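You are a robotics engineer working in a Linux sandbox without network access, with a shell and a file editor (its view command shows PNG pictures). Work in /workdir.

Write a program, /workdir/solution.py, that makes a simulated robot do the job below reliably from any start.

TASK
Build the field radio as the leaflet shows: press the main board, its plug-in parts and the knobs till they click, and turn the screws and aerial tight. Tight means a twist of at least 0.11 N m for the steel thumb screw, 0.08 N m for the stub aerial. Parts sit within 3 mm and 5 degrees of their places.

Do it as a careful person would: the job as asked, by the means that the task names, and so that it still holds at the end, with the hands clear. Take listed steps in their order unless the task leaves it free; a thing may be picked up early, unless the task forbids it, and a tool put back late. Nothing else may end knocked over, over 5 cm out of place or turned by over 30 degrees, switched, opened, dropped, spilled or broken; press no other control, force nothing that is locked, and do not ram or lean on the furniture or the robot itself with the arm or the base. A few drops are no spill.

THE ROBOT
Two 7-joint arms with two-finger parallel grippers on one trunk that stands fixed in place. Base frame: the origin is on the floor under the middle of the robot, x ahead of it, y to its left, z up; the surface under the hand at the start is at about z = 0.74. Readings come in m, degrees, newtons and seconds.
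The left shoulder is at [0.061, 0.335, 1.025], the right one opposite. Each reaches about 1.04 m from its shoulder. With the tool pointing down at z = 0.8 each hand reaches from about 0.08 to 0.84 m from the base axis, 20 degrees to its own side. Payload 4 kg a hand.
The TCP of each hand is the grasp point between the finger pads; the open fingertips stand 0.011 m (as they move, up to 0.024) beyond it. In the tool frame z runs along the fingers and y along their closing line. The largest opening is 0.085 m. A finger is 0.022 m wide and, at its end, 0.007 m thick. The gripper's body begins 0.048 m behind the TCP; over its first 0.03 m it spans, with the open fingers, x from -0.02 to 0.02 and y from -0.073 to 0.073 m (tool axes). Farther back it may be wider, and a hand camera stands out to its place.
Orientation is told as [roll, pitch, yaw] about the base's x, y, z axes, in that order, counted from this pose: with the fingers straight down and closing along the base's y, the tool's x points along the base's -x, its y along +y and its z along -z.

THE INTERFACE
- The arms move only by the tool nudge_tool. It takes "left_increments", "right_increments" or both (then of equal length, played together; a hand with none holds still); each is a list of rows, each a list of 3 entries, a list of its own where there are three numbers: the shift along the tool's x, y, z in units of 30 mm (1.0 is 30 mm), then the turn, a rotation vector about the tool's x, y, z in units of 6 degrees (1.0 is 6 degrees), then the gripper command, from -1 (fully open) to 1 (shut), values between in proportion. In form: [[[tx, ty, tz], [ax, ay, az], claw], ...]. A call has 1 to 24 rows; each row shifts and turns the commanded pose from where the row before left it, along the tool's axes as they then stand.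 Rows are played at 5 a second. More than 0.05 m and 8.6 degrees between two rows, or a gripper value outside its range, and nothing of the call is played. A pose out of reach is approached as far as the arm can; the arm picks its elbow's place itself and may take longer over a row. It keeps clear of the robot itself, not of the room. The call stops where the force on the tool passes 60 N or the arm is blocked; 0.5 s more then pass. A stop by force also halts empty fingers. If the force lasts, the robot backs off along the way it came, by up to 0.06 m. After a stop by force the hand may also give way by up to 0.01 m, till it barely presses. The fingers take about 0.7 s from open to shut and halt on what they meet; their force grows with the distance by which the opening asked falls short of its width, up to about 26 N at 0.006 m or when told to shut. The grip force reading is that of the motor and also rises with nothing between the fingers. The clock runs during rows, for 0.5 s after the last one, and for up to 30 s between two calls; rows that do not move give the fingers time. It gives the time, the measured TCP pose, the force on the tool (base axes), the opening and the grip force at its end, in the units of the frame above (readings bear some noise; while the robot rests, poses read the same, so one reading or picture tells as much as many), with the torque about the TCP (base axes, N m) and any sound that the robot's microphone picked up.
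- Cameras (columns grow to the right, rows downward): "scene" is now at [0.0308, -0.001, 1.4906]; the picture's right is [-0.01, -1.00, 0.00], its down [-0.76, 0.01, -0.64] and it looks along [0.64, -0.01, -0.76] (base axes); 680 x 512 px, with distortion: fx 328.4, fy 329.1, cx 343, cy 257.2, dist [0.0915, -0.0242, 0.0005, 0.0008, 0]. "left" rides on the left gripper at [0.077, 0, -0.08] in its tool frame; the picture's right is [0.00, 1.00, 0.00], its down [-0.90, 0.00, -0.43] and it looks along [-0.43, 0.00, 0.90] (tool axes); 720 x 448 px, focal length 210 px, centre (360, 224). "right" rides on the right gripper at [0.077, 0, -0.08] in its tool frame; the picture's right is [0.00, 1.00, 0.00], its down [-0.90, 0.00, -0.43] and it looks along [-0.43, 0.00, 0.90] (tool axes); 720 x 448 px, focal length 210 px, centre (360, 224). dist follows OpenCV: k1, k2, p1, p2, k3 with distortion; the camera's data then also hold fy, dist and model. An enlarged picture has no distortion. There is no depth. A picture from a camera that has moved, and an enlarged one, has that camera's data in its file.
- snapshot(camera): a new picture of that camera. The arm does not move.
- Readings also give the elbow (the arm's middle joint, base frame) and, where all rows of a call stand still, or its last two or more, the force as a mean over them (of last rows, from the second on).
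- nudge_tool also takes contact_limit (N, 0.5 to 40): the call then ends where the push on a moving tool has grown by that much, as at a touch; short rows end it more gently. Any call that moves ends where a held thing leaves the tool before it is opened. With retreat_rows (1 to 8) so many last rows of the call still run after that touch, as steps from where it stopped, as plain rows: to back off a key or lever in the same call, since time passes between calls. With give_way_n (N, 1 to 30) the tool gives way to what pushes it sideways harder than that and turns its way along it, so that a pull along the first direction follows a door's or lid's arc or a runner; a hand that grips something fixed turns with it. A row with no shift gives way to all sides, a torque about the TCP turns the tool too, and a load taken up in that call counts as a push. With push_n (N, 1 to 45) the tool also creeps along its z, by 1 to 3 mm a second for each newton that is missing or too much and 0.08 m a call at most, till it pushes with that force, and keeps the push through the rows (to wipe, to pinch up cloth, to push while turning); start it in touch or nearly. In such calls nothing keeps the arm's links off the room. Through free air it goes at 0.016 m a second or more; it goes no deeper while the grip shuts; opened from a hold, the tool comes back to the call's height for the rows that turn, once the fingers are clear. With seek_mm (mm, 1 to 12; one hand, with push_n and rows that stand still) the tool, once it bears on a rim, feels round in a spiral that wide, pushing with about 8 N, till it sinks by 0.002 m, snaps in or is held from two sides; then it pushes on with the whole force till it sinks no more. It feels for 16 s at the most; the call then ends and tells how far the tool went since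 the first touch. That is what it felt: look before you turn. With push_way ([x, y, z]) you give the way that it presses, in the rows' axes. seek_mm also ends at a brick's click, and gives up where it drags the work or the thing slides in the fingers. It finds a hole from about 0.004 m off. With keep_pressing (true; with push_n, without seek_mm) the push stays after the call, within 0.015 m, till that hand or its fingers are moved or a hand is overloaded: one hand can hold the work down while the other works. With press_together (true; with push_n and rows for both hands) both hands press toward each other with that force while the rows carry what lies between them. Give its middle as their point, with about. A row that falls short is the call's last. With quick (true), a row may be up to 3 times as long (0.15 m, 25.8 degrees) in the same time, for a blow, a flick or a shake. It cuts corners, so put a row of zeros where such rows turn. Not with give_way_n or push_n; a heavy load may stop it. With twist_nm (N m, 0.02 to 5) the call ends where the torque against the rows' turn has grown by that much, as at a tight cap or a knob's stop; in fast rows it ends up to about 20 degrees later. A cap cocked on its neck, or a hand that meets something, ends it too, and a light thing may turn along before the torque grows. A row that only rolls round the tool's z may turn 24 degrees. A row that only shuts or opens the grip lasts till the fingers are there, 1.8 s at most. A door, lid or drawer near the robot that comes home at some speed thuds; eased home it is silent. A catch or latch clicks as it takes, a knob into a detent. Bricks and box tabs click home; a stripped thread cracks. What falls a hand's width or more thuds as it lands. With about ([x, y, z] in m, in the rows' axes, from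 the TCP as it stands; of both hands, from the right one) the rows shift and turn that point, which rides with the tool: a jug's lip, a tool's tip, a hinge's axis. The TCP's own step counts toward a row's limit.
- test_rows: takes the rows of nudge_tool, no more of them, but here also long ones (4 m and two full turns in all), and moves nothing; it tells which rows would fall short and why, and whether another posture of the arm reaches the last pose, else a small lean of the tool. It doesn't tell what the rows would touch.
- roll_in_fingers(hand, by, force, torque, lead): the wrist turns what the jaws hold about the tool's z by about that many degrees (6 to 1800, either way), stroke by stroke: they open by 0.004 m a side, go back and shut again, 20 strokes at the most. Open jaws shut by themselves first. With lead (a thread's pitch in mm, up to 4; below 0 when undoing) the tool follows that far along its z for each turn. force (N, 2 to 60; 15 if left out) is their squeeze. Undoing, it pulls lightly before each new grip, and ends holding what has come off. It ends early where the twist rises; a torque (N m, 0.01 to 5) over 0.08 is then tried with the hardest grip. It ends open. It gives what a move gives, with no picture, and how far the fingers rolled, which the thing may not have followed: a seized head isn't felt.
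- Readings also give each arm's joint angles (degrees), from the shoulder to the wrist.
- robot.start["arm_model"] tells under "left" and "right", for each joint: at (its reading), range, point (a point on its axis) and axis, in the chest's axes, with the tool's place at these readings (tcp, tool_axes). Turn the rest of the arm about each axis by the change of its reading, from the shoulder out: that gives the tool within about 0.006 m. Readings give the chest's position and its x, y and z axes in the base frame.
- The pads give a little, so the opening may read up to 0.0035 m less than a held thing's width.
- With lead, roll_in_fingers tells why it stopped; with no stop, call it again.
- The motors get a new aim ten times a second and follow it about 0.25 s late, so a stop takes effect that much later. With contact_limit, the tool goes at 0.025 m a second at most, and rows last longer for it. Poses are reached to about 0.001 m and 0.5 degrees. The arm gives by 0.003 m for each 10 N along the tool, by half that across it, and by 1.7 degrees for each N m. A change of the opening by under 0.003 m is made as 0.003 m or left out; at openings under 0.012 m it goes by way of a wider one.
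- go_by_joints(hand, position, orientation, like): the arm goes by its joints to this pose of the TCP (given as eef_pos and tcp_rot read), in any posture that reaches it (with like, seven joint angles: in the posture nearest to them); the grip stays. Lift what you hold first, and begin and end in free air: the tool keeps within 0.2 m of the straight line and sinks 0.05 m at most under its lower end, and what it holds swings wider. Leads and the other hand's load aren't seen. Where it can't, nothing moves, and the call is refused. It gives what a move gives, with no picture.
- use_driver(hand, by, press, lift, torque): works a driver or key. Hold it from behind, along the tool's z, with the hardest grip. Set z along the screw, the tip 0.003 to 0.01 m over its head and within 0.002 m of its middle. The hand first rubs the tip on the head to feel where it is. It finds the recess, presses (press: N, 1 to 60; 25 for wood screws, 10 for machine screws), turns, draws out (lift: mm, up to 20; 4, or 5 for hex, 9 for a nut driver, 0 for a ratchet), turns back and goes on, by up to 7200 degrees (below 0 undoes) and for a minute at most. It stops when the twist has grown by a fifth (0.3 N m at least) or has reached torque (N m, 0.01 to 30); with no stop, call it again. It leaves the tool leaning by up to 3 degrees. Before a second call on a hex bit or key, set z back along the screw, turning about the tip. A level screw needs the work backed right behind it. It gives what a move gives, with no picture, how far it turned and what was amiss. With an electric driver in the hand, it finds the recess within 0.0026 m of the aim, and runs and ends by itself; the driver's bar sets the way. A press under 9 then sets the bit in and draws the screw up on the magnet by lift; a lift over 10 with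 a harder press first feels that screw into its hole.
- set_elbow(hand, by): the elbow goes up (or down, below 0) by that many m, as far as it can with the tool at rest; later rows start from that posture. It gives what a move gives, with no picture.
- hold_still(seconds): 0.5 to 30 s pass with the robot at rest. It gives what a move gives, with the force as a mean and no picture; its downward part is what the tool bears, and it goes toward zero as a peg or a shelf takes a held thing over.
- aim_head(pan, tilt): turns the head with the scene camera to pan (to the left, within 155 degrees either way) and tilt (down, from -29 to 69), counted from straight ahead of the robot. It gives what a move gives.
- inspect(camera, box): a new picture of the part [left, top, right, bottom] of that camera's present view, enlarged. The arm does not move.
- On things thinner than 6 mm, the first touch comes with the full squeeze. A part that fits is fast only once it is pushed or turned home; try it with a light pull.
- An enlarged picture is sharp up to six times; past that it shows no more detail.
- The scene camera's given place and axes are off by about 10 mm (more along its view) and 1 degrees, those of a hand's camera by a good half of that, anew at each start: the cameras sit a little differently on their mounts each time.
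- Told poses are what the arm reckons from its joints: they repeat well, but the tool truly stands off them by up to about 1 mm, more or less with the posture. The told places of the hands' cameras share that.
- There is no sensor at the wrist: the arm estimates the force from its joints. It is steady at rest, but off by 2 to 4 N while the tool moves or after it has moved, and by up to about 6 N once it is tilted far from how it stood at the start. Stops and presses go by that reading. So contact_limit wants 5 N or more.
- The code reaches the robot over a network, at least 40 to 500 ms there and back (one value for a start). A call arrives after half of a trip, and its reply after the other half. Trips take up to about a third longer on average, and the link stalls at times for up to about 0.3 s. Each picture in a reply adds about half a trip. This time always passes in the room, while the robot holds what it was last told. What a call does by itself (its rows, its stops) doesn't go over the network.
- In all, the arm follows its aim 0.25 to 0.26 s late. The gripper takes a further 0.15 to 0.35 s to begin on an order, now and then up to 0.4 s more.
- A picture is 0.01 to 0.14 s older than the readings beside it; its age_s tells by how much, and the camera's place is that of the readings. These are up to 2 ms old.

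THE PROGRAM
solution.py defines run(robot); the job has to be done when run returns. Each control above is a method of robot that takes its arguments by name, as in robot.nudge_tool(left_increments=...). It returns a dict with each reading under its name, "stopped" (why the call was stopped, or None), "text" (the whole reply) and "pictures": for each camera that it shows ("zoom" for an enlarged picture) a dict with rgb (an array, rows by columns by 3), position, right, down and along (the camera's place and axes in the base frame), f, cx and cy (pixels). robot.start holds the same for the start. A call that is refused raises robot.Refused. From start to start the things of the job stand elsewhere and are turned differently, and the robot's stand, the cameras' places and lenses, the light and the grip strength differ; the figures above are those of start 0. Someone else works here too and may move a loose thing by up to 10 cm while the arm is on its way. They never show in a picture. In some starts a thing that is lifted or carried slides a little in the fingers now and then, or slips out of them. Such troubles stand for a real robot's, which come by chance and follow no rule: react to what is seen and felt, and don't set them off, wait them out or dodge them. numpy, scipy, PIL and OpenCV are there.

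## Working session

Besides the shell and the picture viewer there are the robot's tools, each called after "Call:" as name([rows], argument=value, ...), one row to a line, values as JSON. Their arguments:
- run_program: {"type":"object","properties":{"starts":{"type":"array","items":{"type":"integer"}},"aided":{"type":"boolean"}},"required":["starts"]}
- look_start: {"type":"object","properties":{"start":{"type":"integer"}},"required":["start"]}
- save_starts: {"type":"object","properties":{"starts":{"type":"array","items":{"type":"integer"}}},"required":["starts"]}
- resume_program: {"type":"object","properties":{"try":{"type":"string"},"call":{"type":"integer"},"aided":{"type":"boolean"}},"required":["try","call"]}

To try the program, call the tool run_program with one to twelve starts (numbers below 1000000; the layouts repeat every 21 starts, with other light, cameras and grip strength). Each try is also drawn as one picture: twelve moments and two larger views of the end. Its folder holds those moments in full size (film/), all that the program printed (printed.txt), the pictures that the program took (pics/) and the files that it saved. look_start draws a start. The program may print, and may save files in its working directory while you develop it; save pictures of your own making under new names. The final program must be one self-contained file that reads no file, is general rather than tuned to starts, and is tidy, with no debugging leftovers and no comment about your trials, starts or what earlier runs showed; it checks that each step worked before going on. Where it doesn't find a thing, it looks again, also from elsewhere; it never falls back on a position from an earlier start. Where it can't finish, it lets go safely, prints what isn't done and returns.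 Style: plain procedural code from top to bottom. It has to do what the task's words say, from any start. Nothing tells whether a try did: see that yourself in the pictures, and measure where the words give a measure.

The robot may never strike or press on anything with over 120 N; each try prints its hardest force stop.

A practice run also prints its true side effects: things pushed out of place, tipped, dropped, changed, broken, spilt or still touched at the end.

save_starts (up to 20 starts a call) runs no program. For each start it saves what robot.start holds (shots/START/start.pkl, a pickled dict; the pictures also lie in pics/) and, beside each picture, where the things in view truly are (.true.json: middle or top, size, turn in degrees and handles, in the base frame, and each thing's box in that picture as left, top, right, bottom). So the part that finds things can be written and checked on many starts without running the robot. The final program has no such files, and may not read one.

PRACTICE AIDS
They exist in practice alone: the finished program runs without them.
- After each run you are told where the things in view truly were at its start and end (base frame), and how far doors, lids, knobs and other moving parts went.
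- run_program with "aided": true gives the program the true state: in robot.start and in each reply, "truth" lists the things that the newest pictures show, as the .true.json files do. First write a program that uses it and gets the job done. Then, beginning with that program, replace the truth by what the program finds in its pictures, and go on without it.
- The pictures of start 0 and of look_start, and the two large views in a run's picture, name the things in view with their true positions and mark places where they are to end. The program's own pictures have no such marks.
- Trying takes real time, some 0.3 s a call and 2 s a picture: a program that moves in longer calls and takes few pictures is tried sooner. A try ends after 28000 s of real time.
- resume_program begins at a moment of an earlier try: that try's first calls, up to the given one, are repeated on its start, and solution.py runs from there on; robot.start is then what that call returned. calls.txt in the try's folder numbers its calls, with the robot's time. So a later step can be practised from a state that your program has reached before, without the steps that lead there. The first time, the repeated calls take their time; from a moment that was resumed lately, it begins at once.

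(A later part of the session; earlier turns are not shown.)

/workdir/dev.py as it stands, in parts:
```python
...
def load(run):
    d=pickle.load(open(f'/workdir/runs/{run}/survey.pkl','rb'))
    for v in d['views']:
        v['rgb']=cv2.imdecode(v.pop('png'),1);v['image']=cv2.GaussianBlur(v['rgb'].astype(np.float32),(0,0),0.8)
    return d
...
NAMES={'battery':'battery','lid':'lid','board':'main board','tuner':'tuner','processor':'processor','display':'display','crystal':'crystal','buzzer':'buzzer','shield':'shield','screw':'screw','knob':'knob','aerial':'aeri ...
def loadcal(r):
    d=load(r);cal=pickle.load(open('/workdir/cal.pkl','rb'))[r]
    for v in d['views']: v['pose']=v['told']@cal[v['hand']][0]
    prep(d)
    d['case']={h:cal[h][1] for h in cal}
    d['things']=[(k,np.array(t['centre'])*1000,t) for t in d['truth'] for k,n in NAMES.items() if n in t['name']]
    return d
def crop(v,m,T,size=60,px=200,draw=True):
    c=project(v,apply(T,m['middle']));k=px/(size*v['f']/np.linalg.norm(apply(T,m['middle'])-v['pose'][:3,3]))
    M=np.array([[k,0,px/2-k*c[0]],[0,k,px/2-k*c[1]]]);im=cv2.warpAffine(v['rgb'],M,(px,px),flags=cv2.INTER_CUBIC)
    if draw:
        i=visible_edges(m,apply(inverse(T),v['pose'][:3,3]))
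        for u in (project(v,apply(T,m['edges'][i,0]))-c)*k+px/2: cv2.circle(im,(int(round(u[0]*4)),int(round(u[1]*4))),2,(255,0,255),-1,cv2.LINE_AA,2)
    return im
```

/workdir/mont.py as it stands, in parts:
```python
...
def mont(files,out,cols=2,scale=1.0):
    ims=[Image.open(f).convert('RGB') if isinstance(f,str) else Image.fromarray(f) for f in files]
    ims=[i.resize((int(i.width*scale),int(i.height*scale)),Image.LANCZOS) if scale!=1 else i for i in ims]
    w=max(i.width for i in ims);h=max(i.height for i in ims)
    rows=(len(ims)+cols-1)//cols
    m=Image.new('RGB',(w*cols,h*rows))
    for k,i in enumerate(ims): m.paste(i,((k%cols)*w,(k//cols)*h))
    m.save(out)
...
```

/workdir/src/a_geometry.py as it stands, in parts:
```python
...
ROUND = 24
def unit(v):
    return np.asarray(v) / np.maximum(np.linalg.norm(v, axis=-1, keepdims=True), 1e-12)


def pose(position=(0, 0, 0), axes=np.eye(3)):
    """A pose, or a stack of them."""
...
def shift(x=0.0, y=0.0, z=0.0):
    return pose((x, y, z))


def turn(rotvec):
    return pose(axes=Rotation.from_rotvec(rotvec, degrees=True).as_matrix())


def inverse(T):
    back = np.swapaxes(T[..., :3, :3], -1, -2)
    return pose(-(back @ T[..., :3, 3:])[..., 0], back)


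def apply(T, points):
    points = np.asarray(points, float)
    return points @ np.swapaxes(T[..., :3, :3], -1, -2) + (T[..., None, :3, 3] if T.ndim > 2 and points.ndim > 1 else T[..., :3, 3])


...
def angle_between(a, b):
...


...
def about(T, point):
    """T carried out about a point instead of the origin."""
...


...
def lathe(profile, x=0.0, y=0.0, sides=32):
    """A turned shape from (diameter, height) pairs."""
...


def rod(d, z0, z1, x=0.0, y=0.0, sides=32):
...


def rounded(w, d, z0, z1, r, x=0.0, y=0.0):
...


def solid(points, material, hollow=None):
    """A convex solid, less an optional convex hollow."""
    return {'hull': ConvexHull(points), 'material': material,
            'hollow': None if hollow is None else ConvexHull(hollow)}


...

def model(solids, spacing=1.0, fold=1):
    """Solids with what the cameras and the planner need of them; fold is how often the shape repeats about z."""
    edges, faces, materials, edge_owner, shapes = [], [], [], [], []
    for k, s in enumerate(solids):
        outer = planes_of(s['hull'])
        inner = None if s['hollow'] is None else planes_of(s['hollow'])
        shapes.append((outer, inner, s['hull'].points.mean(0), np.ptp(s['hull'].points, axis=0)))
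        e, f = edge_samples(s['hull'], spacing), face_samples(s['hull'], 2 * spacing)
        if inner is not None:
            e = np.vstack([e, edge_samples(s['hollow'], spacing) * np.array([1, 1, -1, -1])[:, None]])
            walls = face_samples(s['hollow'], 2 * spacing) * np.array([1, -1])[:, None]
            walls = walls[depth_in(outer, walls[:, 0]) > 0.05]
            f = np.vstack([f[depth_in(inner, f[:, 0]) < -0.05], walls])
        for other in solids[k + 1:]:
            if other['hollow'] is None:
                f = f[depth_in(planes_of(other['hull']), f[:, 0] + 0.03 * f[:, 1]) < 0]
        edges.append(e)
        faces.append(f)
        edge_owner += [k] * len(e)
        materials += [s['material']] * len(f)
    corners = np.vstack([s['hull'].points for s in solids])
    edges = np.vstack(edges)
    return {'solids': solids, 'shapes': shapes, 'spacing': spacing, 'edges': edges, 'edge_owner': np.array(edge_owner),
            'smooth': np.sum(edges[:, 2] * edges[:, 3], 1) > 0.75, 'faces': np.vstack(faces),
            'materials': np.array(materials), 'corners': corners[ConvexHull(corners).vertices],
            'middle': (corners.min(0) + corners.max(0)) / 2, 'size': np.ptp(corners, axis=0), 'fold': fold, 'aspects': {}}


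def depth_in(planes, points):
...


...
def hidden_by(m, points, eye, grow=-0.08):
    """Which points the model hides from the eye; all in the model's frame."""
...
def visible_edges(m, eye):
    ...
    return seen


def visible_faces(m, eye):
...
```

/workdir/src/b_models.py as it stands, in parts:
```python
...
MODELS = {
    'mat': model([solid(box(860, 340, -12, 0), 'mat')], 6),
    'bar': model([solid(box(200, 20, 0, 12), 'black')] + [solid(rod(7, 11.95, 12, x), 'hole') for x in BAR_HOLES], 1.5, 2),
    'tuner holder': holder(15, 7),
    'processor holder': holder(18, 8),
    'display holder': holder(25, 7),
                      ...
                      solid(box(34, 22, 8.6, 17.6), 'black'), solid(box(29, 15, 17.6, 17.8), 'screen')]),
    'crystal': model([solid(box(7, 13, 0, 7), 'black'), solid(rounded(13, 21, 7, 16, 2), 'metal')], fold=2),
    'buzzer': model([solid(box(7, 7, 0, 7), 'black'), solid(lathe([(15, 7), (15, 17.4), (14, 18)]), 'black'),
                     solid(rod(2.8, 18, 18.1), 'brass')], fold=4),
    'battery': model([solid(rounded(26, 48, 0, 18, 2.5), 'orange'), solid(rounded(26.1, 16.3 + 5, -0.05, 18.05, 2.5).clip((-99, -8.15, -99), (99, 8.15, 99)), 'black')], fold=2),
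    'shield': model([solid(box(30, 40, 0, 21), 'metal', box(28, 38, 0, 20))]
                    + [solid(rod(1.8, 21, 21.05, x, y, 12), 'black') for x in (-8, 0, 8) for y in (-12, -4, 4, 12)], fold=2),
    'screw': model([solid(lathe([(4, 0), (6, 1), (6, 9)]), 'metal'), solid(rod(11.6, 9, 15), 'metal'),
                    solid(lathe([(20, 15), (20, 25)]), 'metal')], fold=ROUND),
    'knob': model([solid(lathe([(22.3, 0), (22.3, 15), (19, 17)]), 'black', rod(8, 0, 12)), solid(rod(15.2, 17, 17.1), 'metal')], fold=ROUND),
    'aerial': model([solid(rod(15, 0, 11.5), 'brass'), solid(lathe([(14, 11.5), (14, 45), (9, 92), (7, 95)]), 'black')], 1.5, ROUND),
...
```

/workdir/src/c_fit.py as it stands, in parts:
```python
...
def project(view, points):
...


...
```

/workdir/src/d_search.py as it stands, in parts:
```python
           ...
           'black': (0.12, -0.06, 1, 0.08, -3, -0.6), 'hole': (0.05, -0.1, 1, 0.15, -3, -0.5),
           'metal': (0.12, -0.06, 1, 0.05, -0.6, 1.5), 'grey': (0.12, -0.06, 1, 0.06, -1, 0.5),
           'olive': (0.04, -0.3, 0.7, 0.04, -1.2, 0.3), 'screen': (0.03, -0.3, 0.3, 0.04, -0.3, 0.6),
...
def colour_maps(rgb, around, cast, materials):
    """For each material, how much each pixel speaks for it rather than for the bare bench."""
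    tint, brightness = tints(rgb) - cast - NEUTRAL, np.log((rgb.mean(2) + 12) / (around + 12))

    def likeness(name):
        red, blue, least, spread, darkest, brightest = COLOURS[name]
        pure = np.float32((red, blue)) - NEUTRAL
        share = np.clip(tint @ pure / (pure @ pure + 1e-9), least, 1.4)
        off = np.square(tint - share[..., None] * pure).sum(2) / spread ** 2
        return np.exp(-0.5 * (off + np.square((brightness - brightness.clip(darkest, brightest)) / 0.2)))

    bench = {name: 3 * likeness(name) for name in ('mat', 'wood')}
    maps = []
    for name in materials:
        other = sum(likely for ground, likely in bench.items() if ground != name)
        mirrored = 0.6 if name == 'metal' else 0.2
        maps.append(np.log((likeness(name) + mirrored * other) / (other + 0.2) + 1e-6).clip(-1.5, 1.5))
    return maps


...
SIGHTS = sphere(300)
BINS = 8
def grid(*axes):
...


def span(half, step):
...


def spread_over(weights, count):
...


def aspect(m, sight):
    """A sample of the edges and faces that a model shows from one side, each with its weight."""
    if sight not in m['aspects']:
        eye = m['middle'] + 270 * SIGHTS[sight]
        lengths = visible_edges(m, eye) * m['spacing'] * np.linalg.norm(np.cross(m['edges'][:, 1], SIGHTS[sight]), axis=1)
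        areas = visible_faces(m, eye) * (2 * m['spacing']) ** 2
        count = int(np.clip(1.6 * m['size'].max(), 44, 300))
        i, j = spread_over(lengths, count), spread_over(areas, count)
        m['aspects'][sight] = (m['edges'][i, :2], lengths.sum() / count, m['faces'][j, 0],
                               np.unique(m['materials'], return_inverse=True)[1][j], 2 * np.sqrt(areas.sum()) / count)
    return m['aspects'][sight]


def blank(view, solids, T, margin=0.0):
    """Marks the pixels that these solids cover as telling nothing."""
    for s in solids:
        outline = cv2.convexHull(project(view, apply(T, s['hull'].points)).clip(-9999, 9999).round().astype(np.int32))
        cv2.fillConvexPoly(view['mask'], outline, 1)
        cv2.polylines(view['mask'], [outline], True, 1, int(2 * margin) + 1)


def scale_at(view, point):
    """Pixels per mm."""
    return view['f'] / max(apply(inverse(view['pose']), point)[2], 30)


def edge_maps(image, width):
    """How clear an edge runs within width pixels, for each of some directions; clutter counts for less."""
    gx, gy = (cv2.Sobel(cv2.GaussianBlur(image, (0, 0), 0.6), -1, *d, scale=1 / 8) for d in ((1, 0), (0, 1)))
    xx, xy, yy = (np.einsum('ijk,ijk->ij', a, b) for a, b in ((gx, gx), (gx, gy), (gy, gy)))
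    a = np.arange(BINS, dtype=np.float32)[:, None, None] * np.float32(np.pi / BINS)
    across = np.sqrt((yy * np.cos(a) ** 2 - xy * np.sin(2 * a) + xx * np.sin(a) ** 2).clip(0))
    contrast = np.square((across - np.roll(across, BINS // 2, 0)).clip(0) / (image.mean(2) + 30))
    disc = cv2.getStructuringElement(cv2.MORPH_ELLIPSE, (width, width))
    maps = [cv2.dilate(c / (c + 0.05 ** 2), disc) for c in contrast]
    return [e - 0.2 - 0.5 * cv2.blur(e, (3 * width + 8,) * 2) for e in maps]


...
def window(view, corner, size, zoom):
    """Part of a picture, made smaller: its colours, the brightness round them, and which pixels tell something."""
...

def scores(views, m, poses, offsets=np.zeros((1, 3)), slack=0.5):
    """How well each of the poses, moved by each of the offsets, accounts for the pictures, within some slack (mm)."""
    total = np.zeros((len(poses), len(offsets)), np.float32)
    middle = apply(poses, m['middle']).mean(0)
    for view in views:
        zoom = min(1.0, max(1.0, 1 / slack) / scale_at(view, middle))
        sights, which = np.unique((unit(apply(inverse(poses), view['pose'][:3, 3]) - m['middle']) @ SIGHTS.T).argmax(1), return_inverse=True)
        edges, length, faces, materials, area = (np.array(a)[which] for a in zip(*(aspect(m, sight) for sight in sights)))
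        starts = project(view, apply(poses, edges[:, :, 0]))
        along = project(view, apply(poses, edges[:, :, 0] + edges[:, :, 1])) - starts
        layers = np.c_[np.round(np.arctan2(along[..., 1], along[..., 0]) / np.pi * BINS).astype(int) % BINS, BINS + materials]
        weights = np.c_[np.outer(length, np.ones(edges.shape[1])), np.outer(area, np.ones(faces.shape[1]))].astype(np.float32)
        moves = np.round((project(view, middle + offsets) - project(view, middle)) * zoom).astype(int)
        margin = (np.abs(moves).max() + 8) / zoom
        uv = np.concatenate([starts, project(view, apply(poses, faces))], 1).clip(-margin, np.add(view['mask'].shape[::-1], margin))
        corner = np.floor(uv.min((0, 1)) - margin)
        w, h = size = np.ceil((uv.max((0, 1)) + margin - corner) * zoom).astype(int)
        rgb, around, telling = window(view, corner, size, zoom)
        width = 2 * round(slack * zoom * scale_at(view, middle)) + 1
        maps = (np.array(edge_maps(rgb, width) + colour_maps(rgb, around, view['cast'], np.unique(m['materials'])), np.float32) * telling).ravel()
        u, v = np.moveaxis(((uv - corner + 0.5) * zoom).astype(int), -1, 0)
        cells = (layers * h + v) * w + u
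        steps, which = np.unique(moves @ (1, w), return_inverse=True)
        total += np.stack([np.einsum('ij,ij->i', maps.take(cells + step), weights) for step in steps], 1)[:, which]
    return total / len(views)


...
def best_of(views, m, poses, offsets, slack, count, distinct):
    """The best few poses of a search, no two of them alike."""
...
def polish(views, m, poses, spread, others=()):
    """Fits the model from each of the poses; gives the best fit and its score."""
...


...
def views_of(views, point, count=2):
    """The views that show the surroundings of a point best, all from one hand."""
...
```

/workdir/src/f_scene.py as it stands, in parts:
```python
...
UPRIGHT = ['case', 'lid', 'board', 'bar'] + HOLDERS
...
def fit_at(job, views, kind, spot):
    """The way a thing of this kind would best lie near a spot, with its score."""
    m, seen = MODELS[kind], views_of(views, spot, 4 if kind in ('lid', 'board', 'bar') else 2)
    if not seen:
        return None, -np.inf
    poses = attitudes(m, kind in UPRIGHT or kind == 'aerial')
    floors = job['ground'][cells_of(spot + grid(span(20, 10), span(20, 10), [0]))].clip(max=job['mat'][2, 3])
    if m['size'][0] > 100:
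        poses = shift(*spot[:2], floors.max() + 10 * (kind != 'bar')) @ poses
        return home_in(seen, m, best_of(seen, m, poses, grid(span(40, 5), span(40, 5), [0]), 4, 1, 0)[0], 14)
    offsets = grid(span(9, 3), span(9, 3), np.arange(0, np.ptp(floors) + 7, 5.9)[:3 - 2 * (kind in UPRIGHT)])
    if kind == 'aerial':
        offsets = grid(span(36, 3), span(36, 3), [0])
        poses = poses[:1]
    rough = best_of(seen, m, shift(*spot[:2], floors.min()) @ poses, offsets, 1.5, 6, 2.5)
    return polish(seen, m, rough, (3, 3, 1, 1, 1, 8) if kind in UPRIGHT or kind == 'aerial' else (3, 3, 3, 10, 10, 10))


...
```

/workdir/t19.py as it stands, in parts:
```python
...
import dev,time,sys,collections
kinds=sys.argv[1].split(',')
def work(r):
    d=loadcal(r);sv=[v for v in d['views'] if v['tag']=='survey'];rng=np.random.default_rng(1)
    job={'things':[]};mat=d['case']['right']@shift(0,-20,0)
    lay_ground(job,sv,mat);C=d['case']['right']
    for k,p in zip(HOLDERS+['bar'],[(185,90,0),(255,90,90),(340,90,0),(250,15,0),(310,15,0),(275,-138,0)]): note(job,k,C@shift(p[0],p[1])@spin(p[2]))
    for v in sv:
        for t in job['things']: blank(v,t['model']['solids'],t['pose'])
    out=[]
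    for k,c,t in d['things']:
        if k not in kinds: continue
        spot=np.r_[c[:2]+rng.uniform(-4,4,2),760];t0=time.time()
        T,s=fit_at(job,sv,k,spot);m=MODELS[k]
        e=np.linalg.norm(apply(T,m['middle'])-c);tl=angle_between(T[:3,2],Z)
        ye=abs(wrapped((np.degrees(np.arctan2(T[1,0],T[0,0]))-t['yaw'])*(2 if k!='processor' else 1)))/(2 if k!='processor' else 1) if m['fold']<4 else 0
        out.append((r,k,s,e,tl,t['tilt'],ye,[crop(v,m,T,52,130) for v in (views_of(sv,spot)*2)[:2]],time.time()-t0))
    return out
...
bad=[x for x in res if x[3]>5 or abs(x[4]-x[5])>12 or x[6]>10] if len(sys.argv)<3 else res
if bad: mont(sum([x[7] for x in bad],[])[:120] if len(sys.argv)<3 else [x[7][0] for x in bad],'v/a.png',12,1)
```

View /workdir/v/a.png

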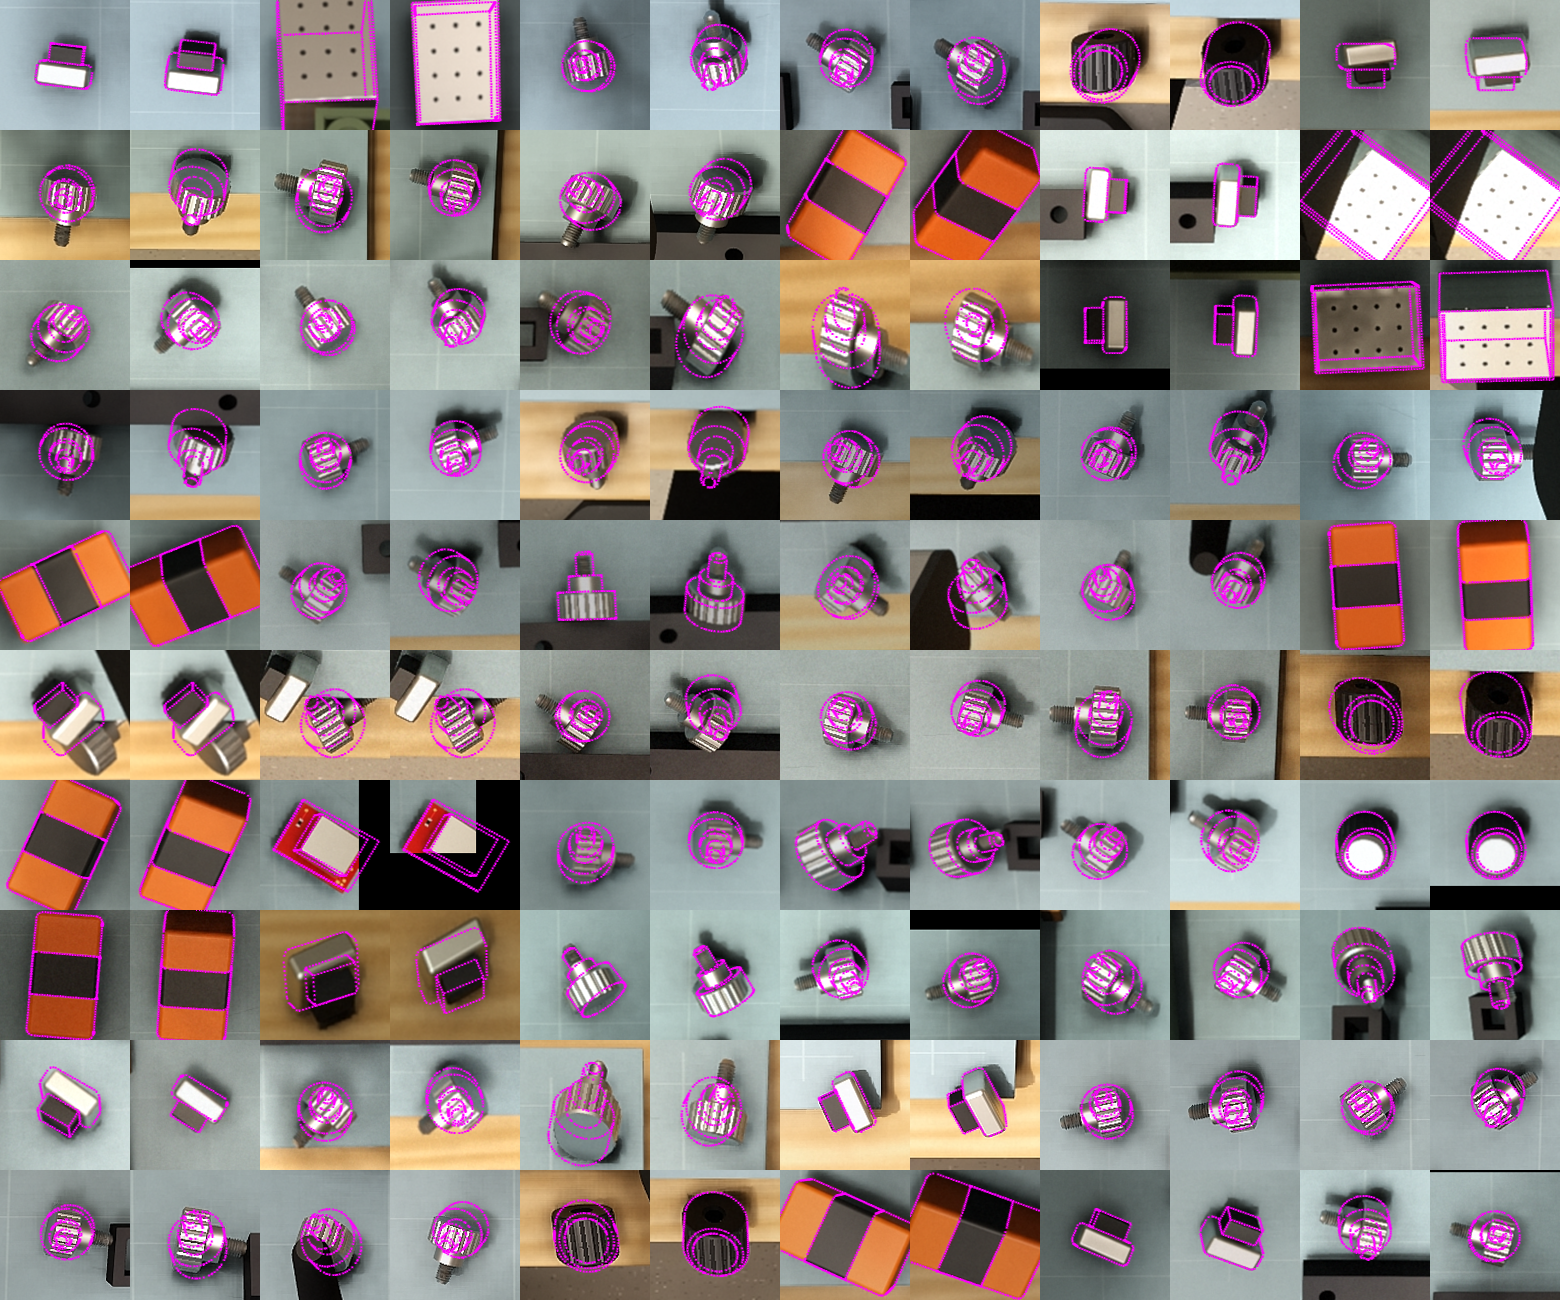

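```bash
cd /workdir && cp -r src src_bak1 && python - <<'E'
import re
s=open('src/d_search.py').read()
a=s.index('def aspect(');b=s.index('def blank(')
s=s[:a]+'''def aspect(m, sight):
    """What a model shows from one side: points, the way a line runs at each, the map that speaks for it, and its weight."""
    if sight not in m['aspects']:
        toward = SIGHTS[sight]
        eye = m['middle'] + 270 * toward
        count = int(np.clip(1.6 * m['size'].max(), 44, 300))
        point, tangent = m['edges'][:, 0], m['edges'][:, 1]
        across = np.cross(tangent, toward)
        seen = np.flatnonzero(visible_edges(m, eye))
        inside = [hidden_by(m, p + 3 * (p - eye), eye) for p in (point[seen] + side * unit(across[seen]) for side in (1, -1))]
        outward = np.zeros(len(point))
        outward[seen] = 1.0 * inside[1] - inside[0]
        lengths = np.zeros(len(point))
        lengths[seen] = m['spacing'] * np.linalg.norm(across[seen], axis=1)
        outline = lengths * np.abs(outward)
        inner = lengths - outline
        lengths = outline + inner * min(P['in'], P['in2'] * outline.sum() / (inner.sum() + 1))
        areas = visible_faces(m, eye) * (2 * m['spacing']) ** 2
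        ribs = areas * m['ribbed']
        i, j, k, n = spread_over(lengths, count), spread_over(areas, count), spread_over(outline, count // 2), spread_over(ribs, 12)
        colour = np.unique(m['materials'], return_inverse=True)[1]
        parts = [(point[i], tangent[i], 0, lengths.sum()),
                 (m['faces'][n, 0], Z, BINS, P['rib'] * ribs.sum() / np.sqrt(areas.sum())),
                 (point[k] + P['hd'] * outward[k, None] * unit(across[k]), 0, 2 * BINS, P['halo'] * outline.sum()),
                 (m['faces'][j, 0], 0, 2 * BINS + 1 + colour[j], P['col'] * np.sqrt(areas.sum()))]
        m['aspects'][sight] = [np.concatenate(column) for column in zip(*[
            (p, np.zeros_like(p) + way, np.zeros(len(p), int) + layer, np.full(len(p), weight / len(p), np.float32))
            for p, way, layer, weight in parts])]
    return m['aspects'][sight]


P = {'in': 1.0, 'in2': 0.5, 'rib': 3, 'hd': 2, 'halo': 0.3, 'col': 2, 'res': 2.0, 'prior': 0.15}


'''+s[b:]
s=s.replace('''    maps = [cv2.dilate(c / (c + 0.05 ** 2), disc) for c in contrast]
    return [e - 0.2 - 0.5 * cv2.blur(e, (3 * width + 8,) * 2) for e in maps]''','''    maps = [cv2.dilate(c / (c + 0.05 ** 2), disc) for c in contrast]
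    grain = [cv2.blur(c / (c + 0.02 ** 2), (7, 7)) for c in contrast]
    return [e - 0.2 - 0.5 * cv2.blur(e, (3 * width + 8,) * 2) for e in maps] + [(3 * g - 0.5).clip(max=1) for g in grain]''')
a=s.index('        zoom = min(1.0, max(1.0, 1 / slack)');b=s.index('        u, v = np.moveaxis(((uv - corner')
s=s[:a]+'''        zoom = min(1.0, max(P['res'] if m['ribbed'].any() else 1.0, 1 / slack) / scale_at(view, middle))
        sights, which = np.unique((unit(apply(inverse(poses), view['pose'][:3, 3]) - m['middle']) @ SIGHTS.T).argmax(1), return_inverse=True)
        points, ways, layers, weights = (np.array(a)[which] for a in zip(*(aspect(m, sight) for sight in sights)))
        uv = project(view, apply(poses, points))
        along = project(view, apply(poses, points + ways)) - uv
        layers = layers + np.round(np.arctan2(along[..., 1], along[..., 0]) / np.pi * BINS).astype(int) % BINS
        moves = np.round((project(view, middle + offsets) - project(view, middle)) * zoom).astype(int)
        margin = (np.abs(moves).max() + 8) / zoom
        uv = uv.clip(-margin, np.add(view['mask'].shape[::-1], margin))
        corner = np.floor(uv.min((0, 1)) - margin)
        w, h = size = np.ceil((uv.max((0, 1)) + margin - corner) * zoom).astype(int)
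        rgb, around, telling = window(view, corner, size, zoom)
        width = 2 * round(slack * zoom * scale_at(view, middle)) + 1
        colours = colour_maps(rgb, around, view['cast'], np.unique(m['materials']))
        halo = -np.max(colours, 0).clip(0)
        maps = (np.array(edge_maps(rgb, width) + [halo] + colours, np.float32) * telling).ravel()
'''+s[b:]
s=s.replace("    return total / len(views)\n","    return total / len(views) * (1 - P['prior'] * oddness(m, poses))[:, None]\n")
s=s.replace('def scores(','''def oddness(m, poses):
    """From 0 where a model lies in a way that is usual for it, to 1 far from any such way."""
    tilt = angle_between(poses[:, :3, 2], Z)
    return (np.abs(tilt[:, None] - m['usual']).min(1) / 45).clip(max=1)


def scores(''')
open('src/d_search.py','w').write(s)

s=open('src/a_geometry.py').read()
s=s.replace('''def solid(points, material, hollow=None):
    """A convex solid, less an optional convex hollow."""
    return {'hull': ConvexHull(points), 'material': material,''','''def solid(points, material, hollow=None, ribbed=False):
    """A convex solid, less an optional convex hollow."""
    return {'hull': ConvexHull(points), 'material': material, 'ribbed': ribbed,''')
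s=s.replace('''def model(solids, spacing=1.0, fold=1):
    """Solids with what the cameras and the planner need of them; fold is how often the shape repeats about z."""
    edges, faces, materials, edge_owner, shapes = [], [], [], [], []''','''def model(solids, spacing=1.0, fold=1, usual=(0,)):
    """Solids with what the cameras and the planner need of them.

    fold is how often the shape repeats about z; usual lists the tilts at which it likes to lie.
    """
    edges, faces, materials, ribbed, edge_owner, shapes = [], [], [], [], [], []''')
s=s.replace('''        materials += [s['material']] * len(f)
''','''        materials += [s['material']] * len(f)
        ribbed.extend(s['ribbed'] & (np.abs(f[:, 1, 2]) < 0.1) & (depth_in(outer, f[:, 0]) < 0.1))
''')
s=s.replace("'materials': np.array(materials), 'corners'","'materials': np.array(materials), 'ribbed': np.array(ribbed), 'usual': np.array(usual), 'corners'")
open('src/a_geometry.py','w').write(s)
s=open('src/b_models.py').read()
s=s.replace("solid(lathe([(20, 15), (20, 25)]), 'metal')], fold=ROUND)","solid(rod(20, 15, 25), 'steel', ribbed=True)], fold=ROUND, usual=(65, 90))")
s=s.replace("(6, 1), (6, 9)]), 'metal'), solid(rod(11.6, 9, 15), 'metal')","(6, 1), (6, 9)]), 'steel'), solid(rod(11.6, 9, 15), 'steel')")
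s=s.replace("'black', rod(8, 0, 12)), solid(rod(15.2, 17, 17.1), 'metal')], fold=ROUND)","'black', rod(8, 0, 12), True), solid(rod(15.2, 17, 17.1), 'metal')], fold=ROUND, usual=(0, 90, 180))")
s=s.replace("solid(rounded(13, 21, 7, 16, 2), 'metal')], fold=2)","solid(rounded(13, 21, 7, 16, 2), 'metal')], fold=2, usual=(70, 90))")
s=s.replace("solid(rod(2.8, 18, 18.1), 'brass')], fold=4)","solid(rod(2.8, 18, 18.1), 'brass')], fold=4, usual=(0, 90, 180))")
s=s.replace("(99, 8.15, 99)), 'black')], fold=2)","(99, 8.15, 99)), 'black')], fold=2, usual=(0, 90))")
open('src/b_models.py','w').write(s)
s=open('src/d_search.py').read()
s=s.replace("'metal': (0.12, -0.06, 1, 0.05, -0.6, 1.5),","'metal': (0.12, -0.06, 1, 0.05, -0.6, 1.5), 'steel': (0.12, -0.06, 1, 0.06, -1.3, 1.5),")
s=s.replace("0.6 if name == 'metal' else 0.2","0.6 if name in ('metal', 'steel') else 0.2")
open('src/d_search.py','w').write(s)
s=open('t19.py').read()
s=s.replace("kinds=sys.argv[1].split(',')","kinds=sys.argv[1].split(',')\ndev.P.update(eval(os.environ.get('P','{}')))")
s=s.replace("if m['fold']<4 else 0","if m['fold']<4 and t['tilt']<50 else 0")
open('t19.py','w').write(s)
E
export OMP_NUM_THREADS=1 OPENBLAS_NUM_THREADS=1; time python t19.py screw,knob,shield,crystal,tuner,processor,buzzer,battery,display
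```

```text
screw 60 bad 2 score [ 26.  83. 102.] t 0.15 [('1', 26, 4, 31, 0, 0), ('14', 46, 7, 93, 104, 0)]
knob 45 bad 1 score [ 68.  86. 103.] t 0.16 [('8', 100, 7, 3, 0, 0)]
shield 15 bad 3 score [ 29.  56. 111.] t 0.4 [('3', 29, 10, 138, 0, 85), ('4', 108, 1, 178, 0, 0), ('6', 50, 2, 157, 23, 3)]
crystal 15 bad 1 score [23. 37. 58.] t 0.2 [('7', 59, 6, 88, 90, 0)]
tuner 15 bad 1 score [ 71.  85. 107.] t 0.35 [('2', 90, 7, 177, 180, 0)]
processor 15 bad 3 score [ 60.  81. 151.] t 0.48 [('4', 65, 5, 4, 22, 21), ('6', 132, 6, 3, 0, 3), ('11', 60, 6, 33, 26, 2)]
buzzer 15 bad 1 score [41. 50. 85.] t 0.16 [('0', 41, 4, 4, 180, 0)]
battery 15 bad 0 score [ 78.  91. 171.] t 0.36 []
display 15 bad 1 score [ 82.  94. 148.] t 0.46 [('6', 109, 3, 7, 27, 2)]
real	0m39.340s
user	1m11.648s
sys	0m1.493s
```

View /workdir/v/a.png

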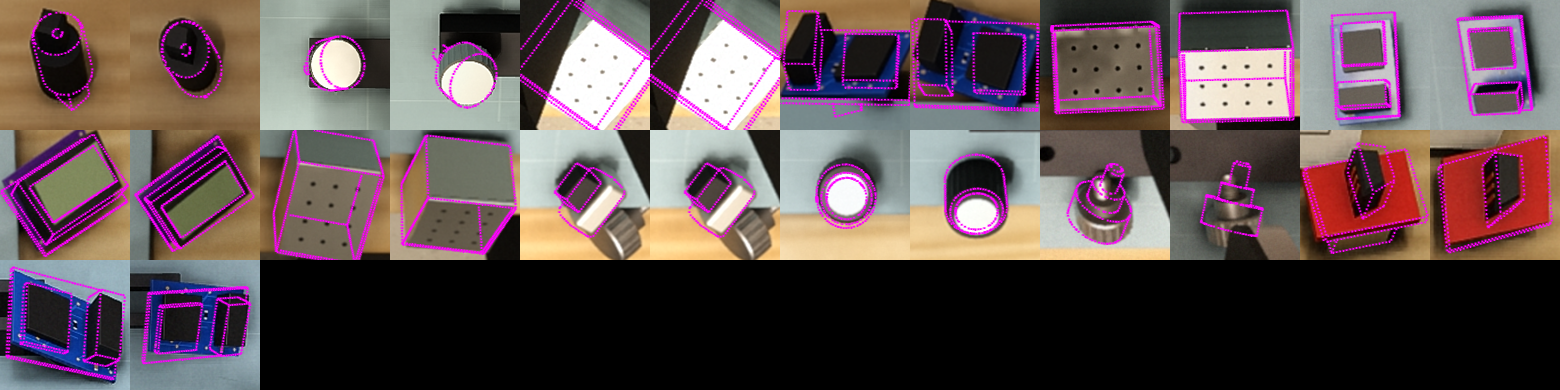

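```bash
cd /workdir && export OMP_NUM_THREADS=1 OPENBLAS_NUM_THREADS=1; sed -i "s/^if bad: mont/print('TOTAL',len(bad),os.environ.get('P'))\nif bad: mont/" t19.py; for P in "{'in2':1.0}" "{'in2':1.0,'col':4}" "{'in2':0.8,'col':3,'halo':0.15}" "{'in2':0.8,'col':3,'halo':0.6}" "{'in2':0.8,'col':3,'hd':3}" "{'in2':0.8,'col':3,'prior':0.05}" "{'in2':0.8,'col':3,'rib':2,'in':0.7}"; do P="$P" python t19.py screw,knob,shield,crystal,tuner,processor,buzzer,battery,display | awk '{if($1=="TOTAL")print; else printf "%s %s; ",$1,$4}'; done
```

```text
screw 2; knob 2; shield 1; crystal 1; tuner 1; processor 3; buzzer 0; battery 0; display 1; TOTAL 11 {'in2':1.0}
screw 4; knob 2; shield 1; crystal 2; tuner 1; processor 1; buzzer 0; battery 1; display 1; TOTAL 13 {'in2':1.0,'col':4}
screw 5; knob 2; shield 1; crystal 2; tuner 1; processor 3; buzzer 0; battery 1; display 1; TOTAL 16 {'in2':0.8,'col':3,'halo':0.15}
screw 2; knob 1; shield 1; crystal 2; tuner 2; processor 2; buzzer 0; battery 0; display 1; TOTAL 11 {'in2':0.8,'col':3,'halo':0.6}
screw 1; knob 1; shield 1; crystal 2; tuner 1; processor 1; buzzer 0; battery 1; display 0; TOTAL 8 {'in2':0.8,'col':3,'hd':3}
screw 5; knob 2; shield 2; crystal 3; tuner 2; processor 0; buzzer 0; battery 2; display 1; TOTAL 17 {'in2':0.8,'col':3,'prior':0.05}
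screw 3; knob 1; shield 1; crystal 2; tuner 1; processor 1; buzzer 0; battery 1; display 1; TOTAL 11 {'in2':0.8,'col':3,'rib':2,'in':0.7}
```

```bash
cd /workdir && export OMP_NUM_THREADS=1 OPENBLAS_NUM_THREADS=1; python - <<'E'
s=open('src/f_scene.py').read()
s=s.replace('''    rough = best_of(seen, m, shift(*spot[:2], floors.min()) @ poses, offsets, 1.5, 6, 2.5)
    return polish(seen, m, rough, (3, 3, 1, 1, 1, 8) if kind in UPRIGHT or kind == 'aerial' else (3, 3, 3, 10, 10, 10))
''','''    rough = best_of(seen, m, shift(*spot[:2], floors.min()) @ poses, offsets, 1.5, 8, 2.5)
    if kind in UPRIGHT or kind == 'aerial':
        return polish(seen, m, rough, (3, 3, 1, 1, 1, 8))
    poses = (rough[:, None] @ about(turn(grid(*[span(9, 9)] * 3)), m['middle'])).reshape(-1, 4, 4)
    return polish(seen, m, best_of(seen, m, poses, grid(*[span(3, 1.5)] * 3), 0.8, 5, 1.5), (3, 3, 3, 10, 10, 10))
''')
open('src/f_scene.py','w').write(s)
s=open('src/d_search.py').read()
s=s.replace("P = {'in': 1.0, 'in2': 0.5, 'rib': 3, 'hd': 2, 'halo': 0.3, 'col': 2, 'res': 2.0, 'prior': 0.15}","P = {'in': 1.0, 'in2': 0.8, 'rib': 3, 'hd': 3, 'halo': 0.4, 'col': 3, 'res': 2.0, 'prior': 0.15}")
open('src/d_search.py','w').write(s)
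E
for P in "{'prior':0.2,'col':2}" "{'hd':4}" "{'in2':1.2}" ; do P="$P" python t19.py screw,knob,shield,crystal,tuner,processor,buzzer,battery,display | awk '{if($1=="TOTAL")print; else printf "%s %s; ",$1,$4}'; done;  python t19.py screw,knob,shield,crystal,tuner,processor,buzzer,battery,display
```

```text
screw 1; knob 2; shield 1; crystal 2; tuner 0; processor 0; buzzer 1; battery 0; display 2; TOTAL 9 {'prior':0.2,'col':2}
screw 2; knob 1; shield 1; crystal 2; tuner 1; processor 0; buzzer 2; battery 0; display 0; TOTAL 9 {'hd':4}
screw 1; knob 2; shield 1; crystal 2; tuner 1; processor 1; buzzer 1; battery 1; display 0; TOTAL 10 {'in2':1.2}
screw 60 bad 1 score [ 39.  93. 128.] t 0.16 [('1', 39, 9, 54, 0, 0)]
knob 45 bad 0 score [ 89.  98. 136.] t 0.16 []
shield 15 bad 1 score [ 47.  69. 146.] t 0.36 [('3', 47, 5, 136, 0, 80)]
crystal 15 bad 2 score [18. 49. 71.] t 0.19 [('7', 78, 11, 81, 90, 0), ('11', 58, 1, 103, 90, 0)]
tuner 15 bad 0 score [ 90. 102. 120.] t 0.31 []
processor 15 bad 0 score [141. 156. 213.] t 0.41 []
buzzer 15 bad 1 score [56. 64. 97.] t 0.16 [('6', 76, 2, 13, 0, 0)]
battery 15 bad 1 score [ 68.  93. 200.] t 0.32 [('11', 68, 4, 67, 90, 0)]
display 15 bad 1 score [120. 163. 218.] t 0.41 [('10', 168, 2, 15, 33, 2)]
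TOTAL 7 None
```

View /workdir/v/a.png

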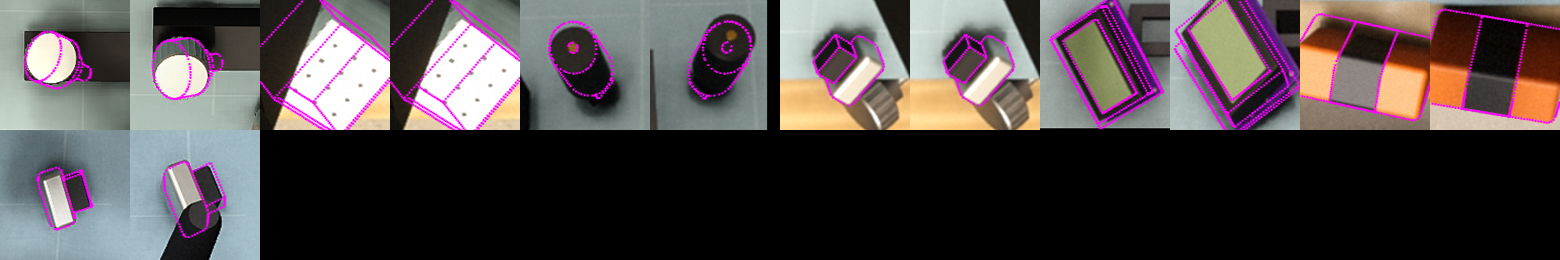

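```bash
cd /workdir && df -h . | tail -1; du -sh runs shots; ls runs/011_start1 runs/011_start1/pics | head -40; head -20 runs/011_start1/calls.txt | cut -c1-200; cat runs/011_start1/pics/$(ls runs/011_start1/pics | grep json | sed -n 5p); cat mont.py
```

```text
/dev/vda        252G  2.5G   79G   3% /
921M	runs
85M	shots
runs/011_start1:
calls.txt
film
film.png
log.txt
pics
printed.txt
solution.py
survey.pkl

runs/011_start1/pics:
000_left.json
000_left.png
000_right.json
000_right.png
000_scene.json
000_scene.png
009_zoom.json
009_zoom.png
010_zoom.json
010_zoom.png
011_zoom.json
011_zoom.png
015_zoom.json
015_zoom.png
016_zoom.json
016_zoom.png
017_zoom.json
017_zoom.png
020_zoom.json
020_zoom.png
021_zoom.json
021_zoom.png
022_zoom.json
022_zoom.png
023_left.json
023_left.png
027_zoom.json
027_zoom.png
028_zoom.json
1 0.2 s test_rows
2 5.8 s nudge_tool
3 7.7 s nudge_tool
4 7.9 s test_rows
5 13.5 s nudge_tool
6 15.5 s nudge_tool
7 15.7 s inspect
8 16.1 s inspect
9 16.5 s inspect
10 16.8 s test_rows
11 18.6 s nudge_tool
12 18.9 s inspect
13 19.2 s inspect
14 19.6 s inspect
15 20.0 s test_rows
16 21.9 s nudge_tool
17 22.1 s inspect
18 22.5 s inspect
19 22.9 s inspect
20 23.2 s snapshot
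{"position": [0.5746, 0.3132, 1.0367], "right": [0.0028, -1.0, -0.0025], "down": [-0.9969, -0.0026, -0.078], "along": [0.078, 0.0028, -0.9969], "f": 735.0, "cx": 361.8, "cy": 451.5, "age_s": 0.041}import sys
from PIL import Image
def mont(files,out,cols=2,scale=1.0):
    ims=[Image.open(f).convert('RGB') if isinstance(f,str) else Image.fromarray(f) for f in files]
    ims=[i.resize((int(i.width*scale),int(i.height*scale)),Image.LANCZOS) if scale!=1 else i for i in ims]
    w=max(i.width for i in ims);h=max(i.height for i in ims)
    rows=(len(ims)+cols-1)//cols
    m=Image.new('RGB',(w*cols,h*rows))
    for k,i in enumerate(ims): m.paste(i,((k%cols)*w,(k//cols)*h))
    m.save(out)
if __name__=='__main__':
    mont(sys.argv[4:],sys.argv[1],int(sys.argv[2]),float(sys.argv[3]))
```

```bash
cd /workdir && python - <<'E'
s=open('src/d_search.py').read()
a=s.index('def aspect(');b=s.index('def blank(')
s=s[:a]+'''def aspect(m, sight):
    """What a model shows from one side: points, the way a line runs at each, the map that speaks for it, and its weight."""
    if sight not in m['aspects']:
        eye = m['middle'] + 270 * SIGHTS[sight]
        point, tangent = m['edges'][visible_edges(m, eye), :2].transpose(1, 0, 2)
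        across = np.cross(tangent, SIGHTS[sight])
        inside = [hidden_by(m, p + 3 * (p - eye), eye) for p in (point + unit(across), point - unit(across))]
        outward = unit(across) * (1.0 * inside[1] - inside[0])[:, None]
        lengths = m['spacing'] * np.linalg.norm(across, axis=1)
        outline = lengths * (inside[0] != inside[1])
        lengths = outline + (lengths - outline) * min(1, 0.8 * outline.sum() / (np.sum(lengths - outline) + 1))
        areas = visible_faces(m, eye) * (2 * m['spacing']) ** 2
        ribs = areas * m['ribbed']
        count = int(np.clip(1.6 * m['size'].max(), 44, 300))
        i, j, k, n = spread_over(lengths, count), spread_over(ribs, 12), spread_over(outline, count // 2), spread_over(areas, count)
        colour = np.unique(m['materials'], return_inverse=True)[1]
        parts = [(point[i], tangent[i], 0, lengths.sum()),
                 (m['faces'][j, 0], Z, BINS, 3 * ribs.sum() / np.sqrt(areas.sum())),
                 (point[k] + 3 * outward[k], 0, 2 * BINS, 0.4 * outline.sum()),
                 (m['faces'][n, 0], 0, 2 * BINS + 1 + colour[n], 3 * np.sqrt(areas.sum()))]
        columns = [(p, np.zeros_like(p) + way, np.zeros(len(p), int) + layer, np.full(len(p), weight / len(p), np.float32))
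                   for p, way, layer, weight in parts]
        m['aspects'][sight] = [np.concatenate(column) for column in zip(*columns)]
    return m['aspects'][sight]


'''+s[b:]
s=s.replace("max(P['res'] if m['ribbed'].any() else 1.0, 1 / slack)","max(2.0 if m['ribbed'].any() else 1.0, 1 / slack)").replace("P['prior']","0.15")
s=s.replace('''"""How clear an edge runs within width pixels, for each of some directions; clutter counts for less."""''','''"""For each of some directions, how clear an edge runs within width pixels; then the same for a grain of many lines."""''')
open('src/d_search.py','w').write(s)
s=open('t19.py').read()
s=s.replace("dev.P.update(eval(os.environ.get('P','{}')))\n","")
open('t19.py','w').write(s)
s=open('src/b_models.py').read()
s=s.replace("fold=ROUND, usual=(65, 90))","fold=ROUND, usual=(0, 65, 90))")
open('src/b_models.py','w').write(s)
E
export OMP_NUM_THREADS=1 OPENBLAS_NUM_THREADS=1; python t19.py screw,knob,crystal; time python t17.py
```

```text
screw 60 bad 0 score [ 39.  94. 127.] t 0.16 []
knob 45 bad 2 score [ 89.  96. 135.] t 0.17 [('8', 143, 6, 2, 0, 0), ('11', 92, 5, 176, 180, 0)]
crystal 15 bad 1 score [36. 49. 68.] t 0.19 [('7', 81, 13, 85, 90, 0)]
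TOTAL 3 None
010_start0 29s mat [-1.89 -2.87  0.  ]
011_start1 32s mat [-5.75 -1.58  0.  ]; MISS screw [ 567. -165.  767.] 63; MISS tuner holder [ 795. -164.  758.] 100; MISS crystal holder [ 720. -230.  758.] 98
011_start3 27s mat [-0.89  0.76  0.19]; MISS shield [524.  57. 762.] 9
011_start4 28s mat [-0.91  3.75 -0.  ]; MISS tuner holder [ 796. -116.  758.] 100; MISS crystal holder [ 722. -181.  758.] 98
011_start5 26s mat [ 0.53 -2.68 -0.  ]
011_start6 27s mat [-0.05 -3.1   0.33]; MISS shield [503. 186. 758.] 428; MISS aerial [ 685. -212.  799.] 5
011_start7 23s mat [-0.12 -1.96  0.  ]; MISS crystal [527.  10. 758.] 438; MISS screw [507. -10. 748.] 22
011_start8 28s mat [-2.39 -3.44  0.43]; MISS knob [ 526. -108.  761.] 86; MISS buzzer holder [ 721. -241.  758.] 0
011_start9 24s mat [-2.52 -1.38 -0.  ]; MISS tuner holder [ 795. -166.  759.] 98; MISS crystal holder [ 720. -231.  759.] 100
011_start10 25s mat [-0.87  1.43  0.18]; MISS battery [516. 374. 761.] 0; MISS tuner [497. -73. 748.] 15
011_start12 27s mat [-0.58 -1.02 -0.  ]; MISS battery [561.  36. 761.] 0; MISS shield [ 516. -247.  762.] 427
011_start13 29s mat [ 0.24 -0.43  0.  ]; MISS tuner holder [ 795. -115.  758.] 100; MISS crystal holder [ 720. -181.  758.] 98
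011_start14 34s mat [-2.22 -2.42 -0.  ]; MISS screw [ 548. -147.  765.] 132; MISS knob [ 639. -256.  761.] 141; MISS tuner holder [796. -67. 759.] 260; MISS crystal holder [ 721. -133.  759.] 99
010_start2 31s mat [0.18 0.08 0.28]; MISS battery [596. 136. 761.] 0; MISS knob [488.  29. 751.] 107; MISS buzzer holder [ 722. -192.  758.] 329
010_start11 32s mat [ 1.61 -1.52  0.  ]; MISS battery [490. 169. 753.] 0; MISS tuner holder [795.  33. 759.] 97; MISS crystal holder [720. -32. 759.] 100
lid 15 good [571. 619. 635. 637.] 668.0 bad on others [] bad on nothing [141, 140, 108]
board 20 good [364. 514. 514. 534.] 547.0 bad on others [] bad on nothing []
bar 17 good [317. 336. 342. 347.] 374.0 bad on others [-41, -47, -97] bad on nothing [-10, -23, -39]
battery 11 good [108. 193. 196. 201.] 220.0 bad on others [] bad on nothing []
display 15 good [112. 164. 165. 176.] 220.0 bad on others [] bad on nothing [7, 2, 1]
processor 15 good [153. 158. 158. 180.] 213.0 bad on others [9] bad on nothing []
tuner 14 good [ 93.  98.  99. 112.] 126.0 bad on others [] bad on nothing [99, 6, 5]
tuner holder 15 good [123. 139. 141. 149.] 161.0 bad on others [158, 152, 151] bad on nothing [50, 44, 35]
processor holder 15 good [149. 153. 165. 165.] 169.0 bad on others [151, 147, 146] bad on nothing [55, 48, 23]
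display holder 18 good [128. 165. 170. 183.] 186.0 bad on others [127, 117, 116] bad on nothing [54, 49, 36]
crystal holder 15 good [122. 140. 145. 147.] 155.0 bad on others [169, 167, 166] bad on nothing [44, 44, 27]
buzzer holder 15 good [122. 123. 123. 127.] 132.0 bad on others [115, 114, 110] bad on nothing [47, 36, 30]
knob 45 good [91. 92. 98. 99.] 133.0 bad on others [141, 137, 137] bad on nothing [64, 60, 58]
buzzer 15 good [54. 56. 83. 92.] 97.0 bad on others [86, 72, 72] bad on nothing [65, 65, 63]
aerial 19 good [119. 144. 145. 150.] 163.0 bad on others [] bad on nothing [30, 21, 21]
shield 13 good [ 69.  71. 104. 121.] 147.0 bad on others [35, 29, 21] bad on nothing [141, 59, 48]
screw 57 good [79. 92. 93. 95.] 129.0 bad on others [89, 85, 78] bad on nothing [89, 63, 60]
crystal 14 good [43. 45. 63. 64.] 74.0 bad on others [67, 67, 66] bad on nothing [89, 81, 78]
real	3m48.179s
user	7m6.424s
sys	0m2.467s
```

```bash
cd /workdir && export OMP_NUM_THREADS=1 OPENBLAS_NUM_THREADS=1; cat > t20.py <<'E'
from dev import *
res=pickle.load(open('loc.pkl','rb'));ims=[]
for r,(rec,_,things,rel) in res.items():
    d=None
    truth=pickle.load(open(f'runs/{r}/survey.pkl','rb'))['truth']
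    tr=[(k,np.array(t['centre'])*1000) for t in truth for k,n in NAMES.items() if n in t['name']]
    for k,T in things:
        if k in NAMES and k!='aerial' and min([np.linalg.norm(apply(T,MODELS[k]['middle'])-c) for kk,c in tr if kk==k],default=0)>8:
            d=d or loadcal(r);sv=[v for v in d['views'] if v['tag']=='survey'];c=apply(T,MODELS[k]['middle'])
            print('false',r,k,c.round());ims+=[crop(v,MODELS[k],T,90,150) for v in (views_of(sv,c)*2)[:2]]
    for k,c in tr:
        if min([np.linalg.norm(apply(T,MODELS[k]['middle'])-c) for kk,T in things if kk==k],default=99)>8:
            d=d or loadcal(r);sv=[v for v in d['views'] if v['tag']=='survey']
            print('miss',r,k,c.round());ims+=[crop(v,MODELS[k],pose(c-MODELS[k]['middle']),90,150,False) for v in (views_of(sv,c)*2)[:2]]
mont(ims,'v/a.png',10,1)
E
python t20.py
```

```text
miss 011_start1 screw [ 567. -165.  767.]
false 011_start3 shield [515.  56. 762.]
miss 011_start3 shield [524.  57. 762.]
false 011_start6 shield [890.   4. 760.]
miss 011_start6 shield [503. 186. 758.]
false 011_start7 screw [519.   9. 752.]
false 011_start7 crystal [913. 218. 758.]
miss 011_start7 crystal [527.  10. 758.]
miss 011_start7 screw [507. -10. 748.]
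false 011_start8 knob [ 722. -242.  758.]
miss 011_start8 knob [ 526. -108.  761.]
false 011_start10 tuner [508. -76. 758.]
miss 011_start10 battery [516. 374. 761.]
miss 011_start10 tuner [497. -73. 748.]
false 011_start12 shield [ 916. -100.  761.]
miss 011_start12 battery [561.  36. 761.]
miss 011_start12 shield [ 516. -247.  762.]
false 011_start14 knob [ 718. -133.  761.]
false 011_start14 screw [ 641. -255.  762.]
miss 011_start14 screw [ 548. -147.  765.]
miss 011_start14 knob [ 639. -256.  761.]
false 010_start2 knob [ 717. -191.  760.]
miss 010_start2 battery [596. 136. 761.]
miss 010_start2 knob [488.  29. 751.]
miss 010_start11 battery [490. 169. 753.]
```

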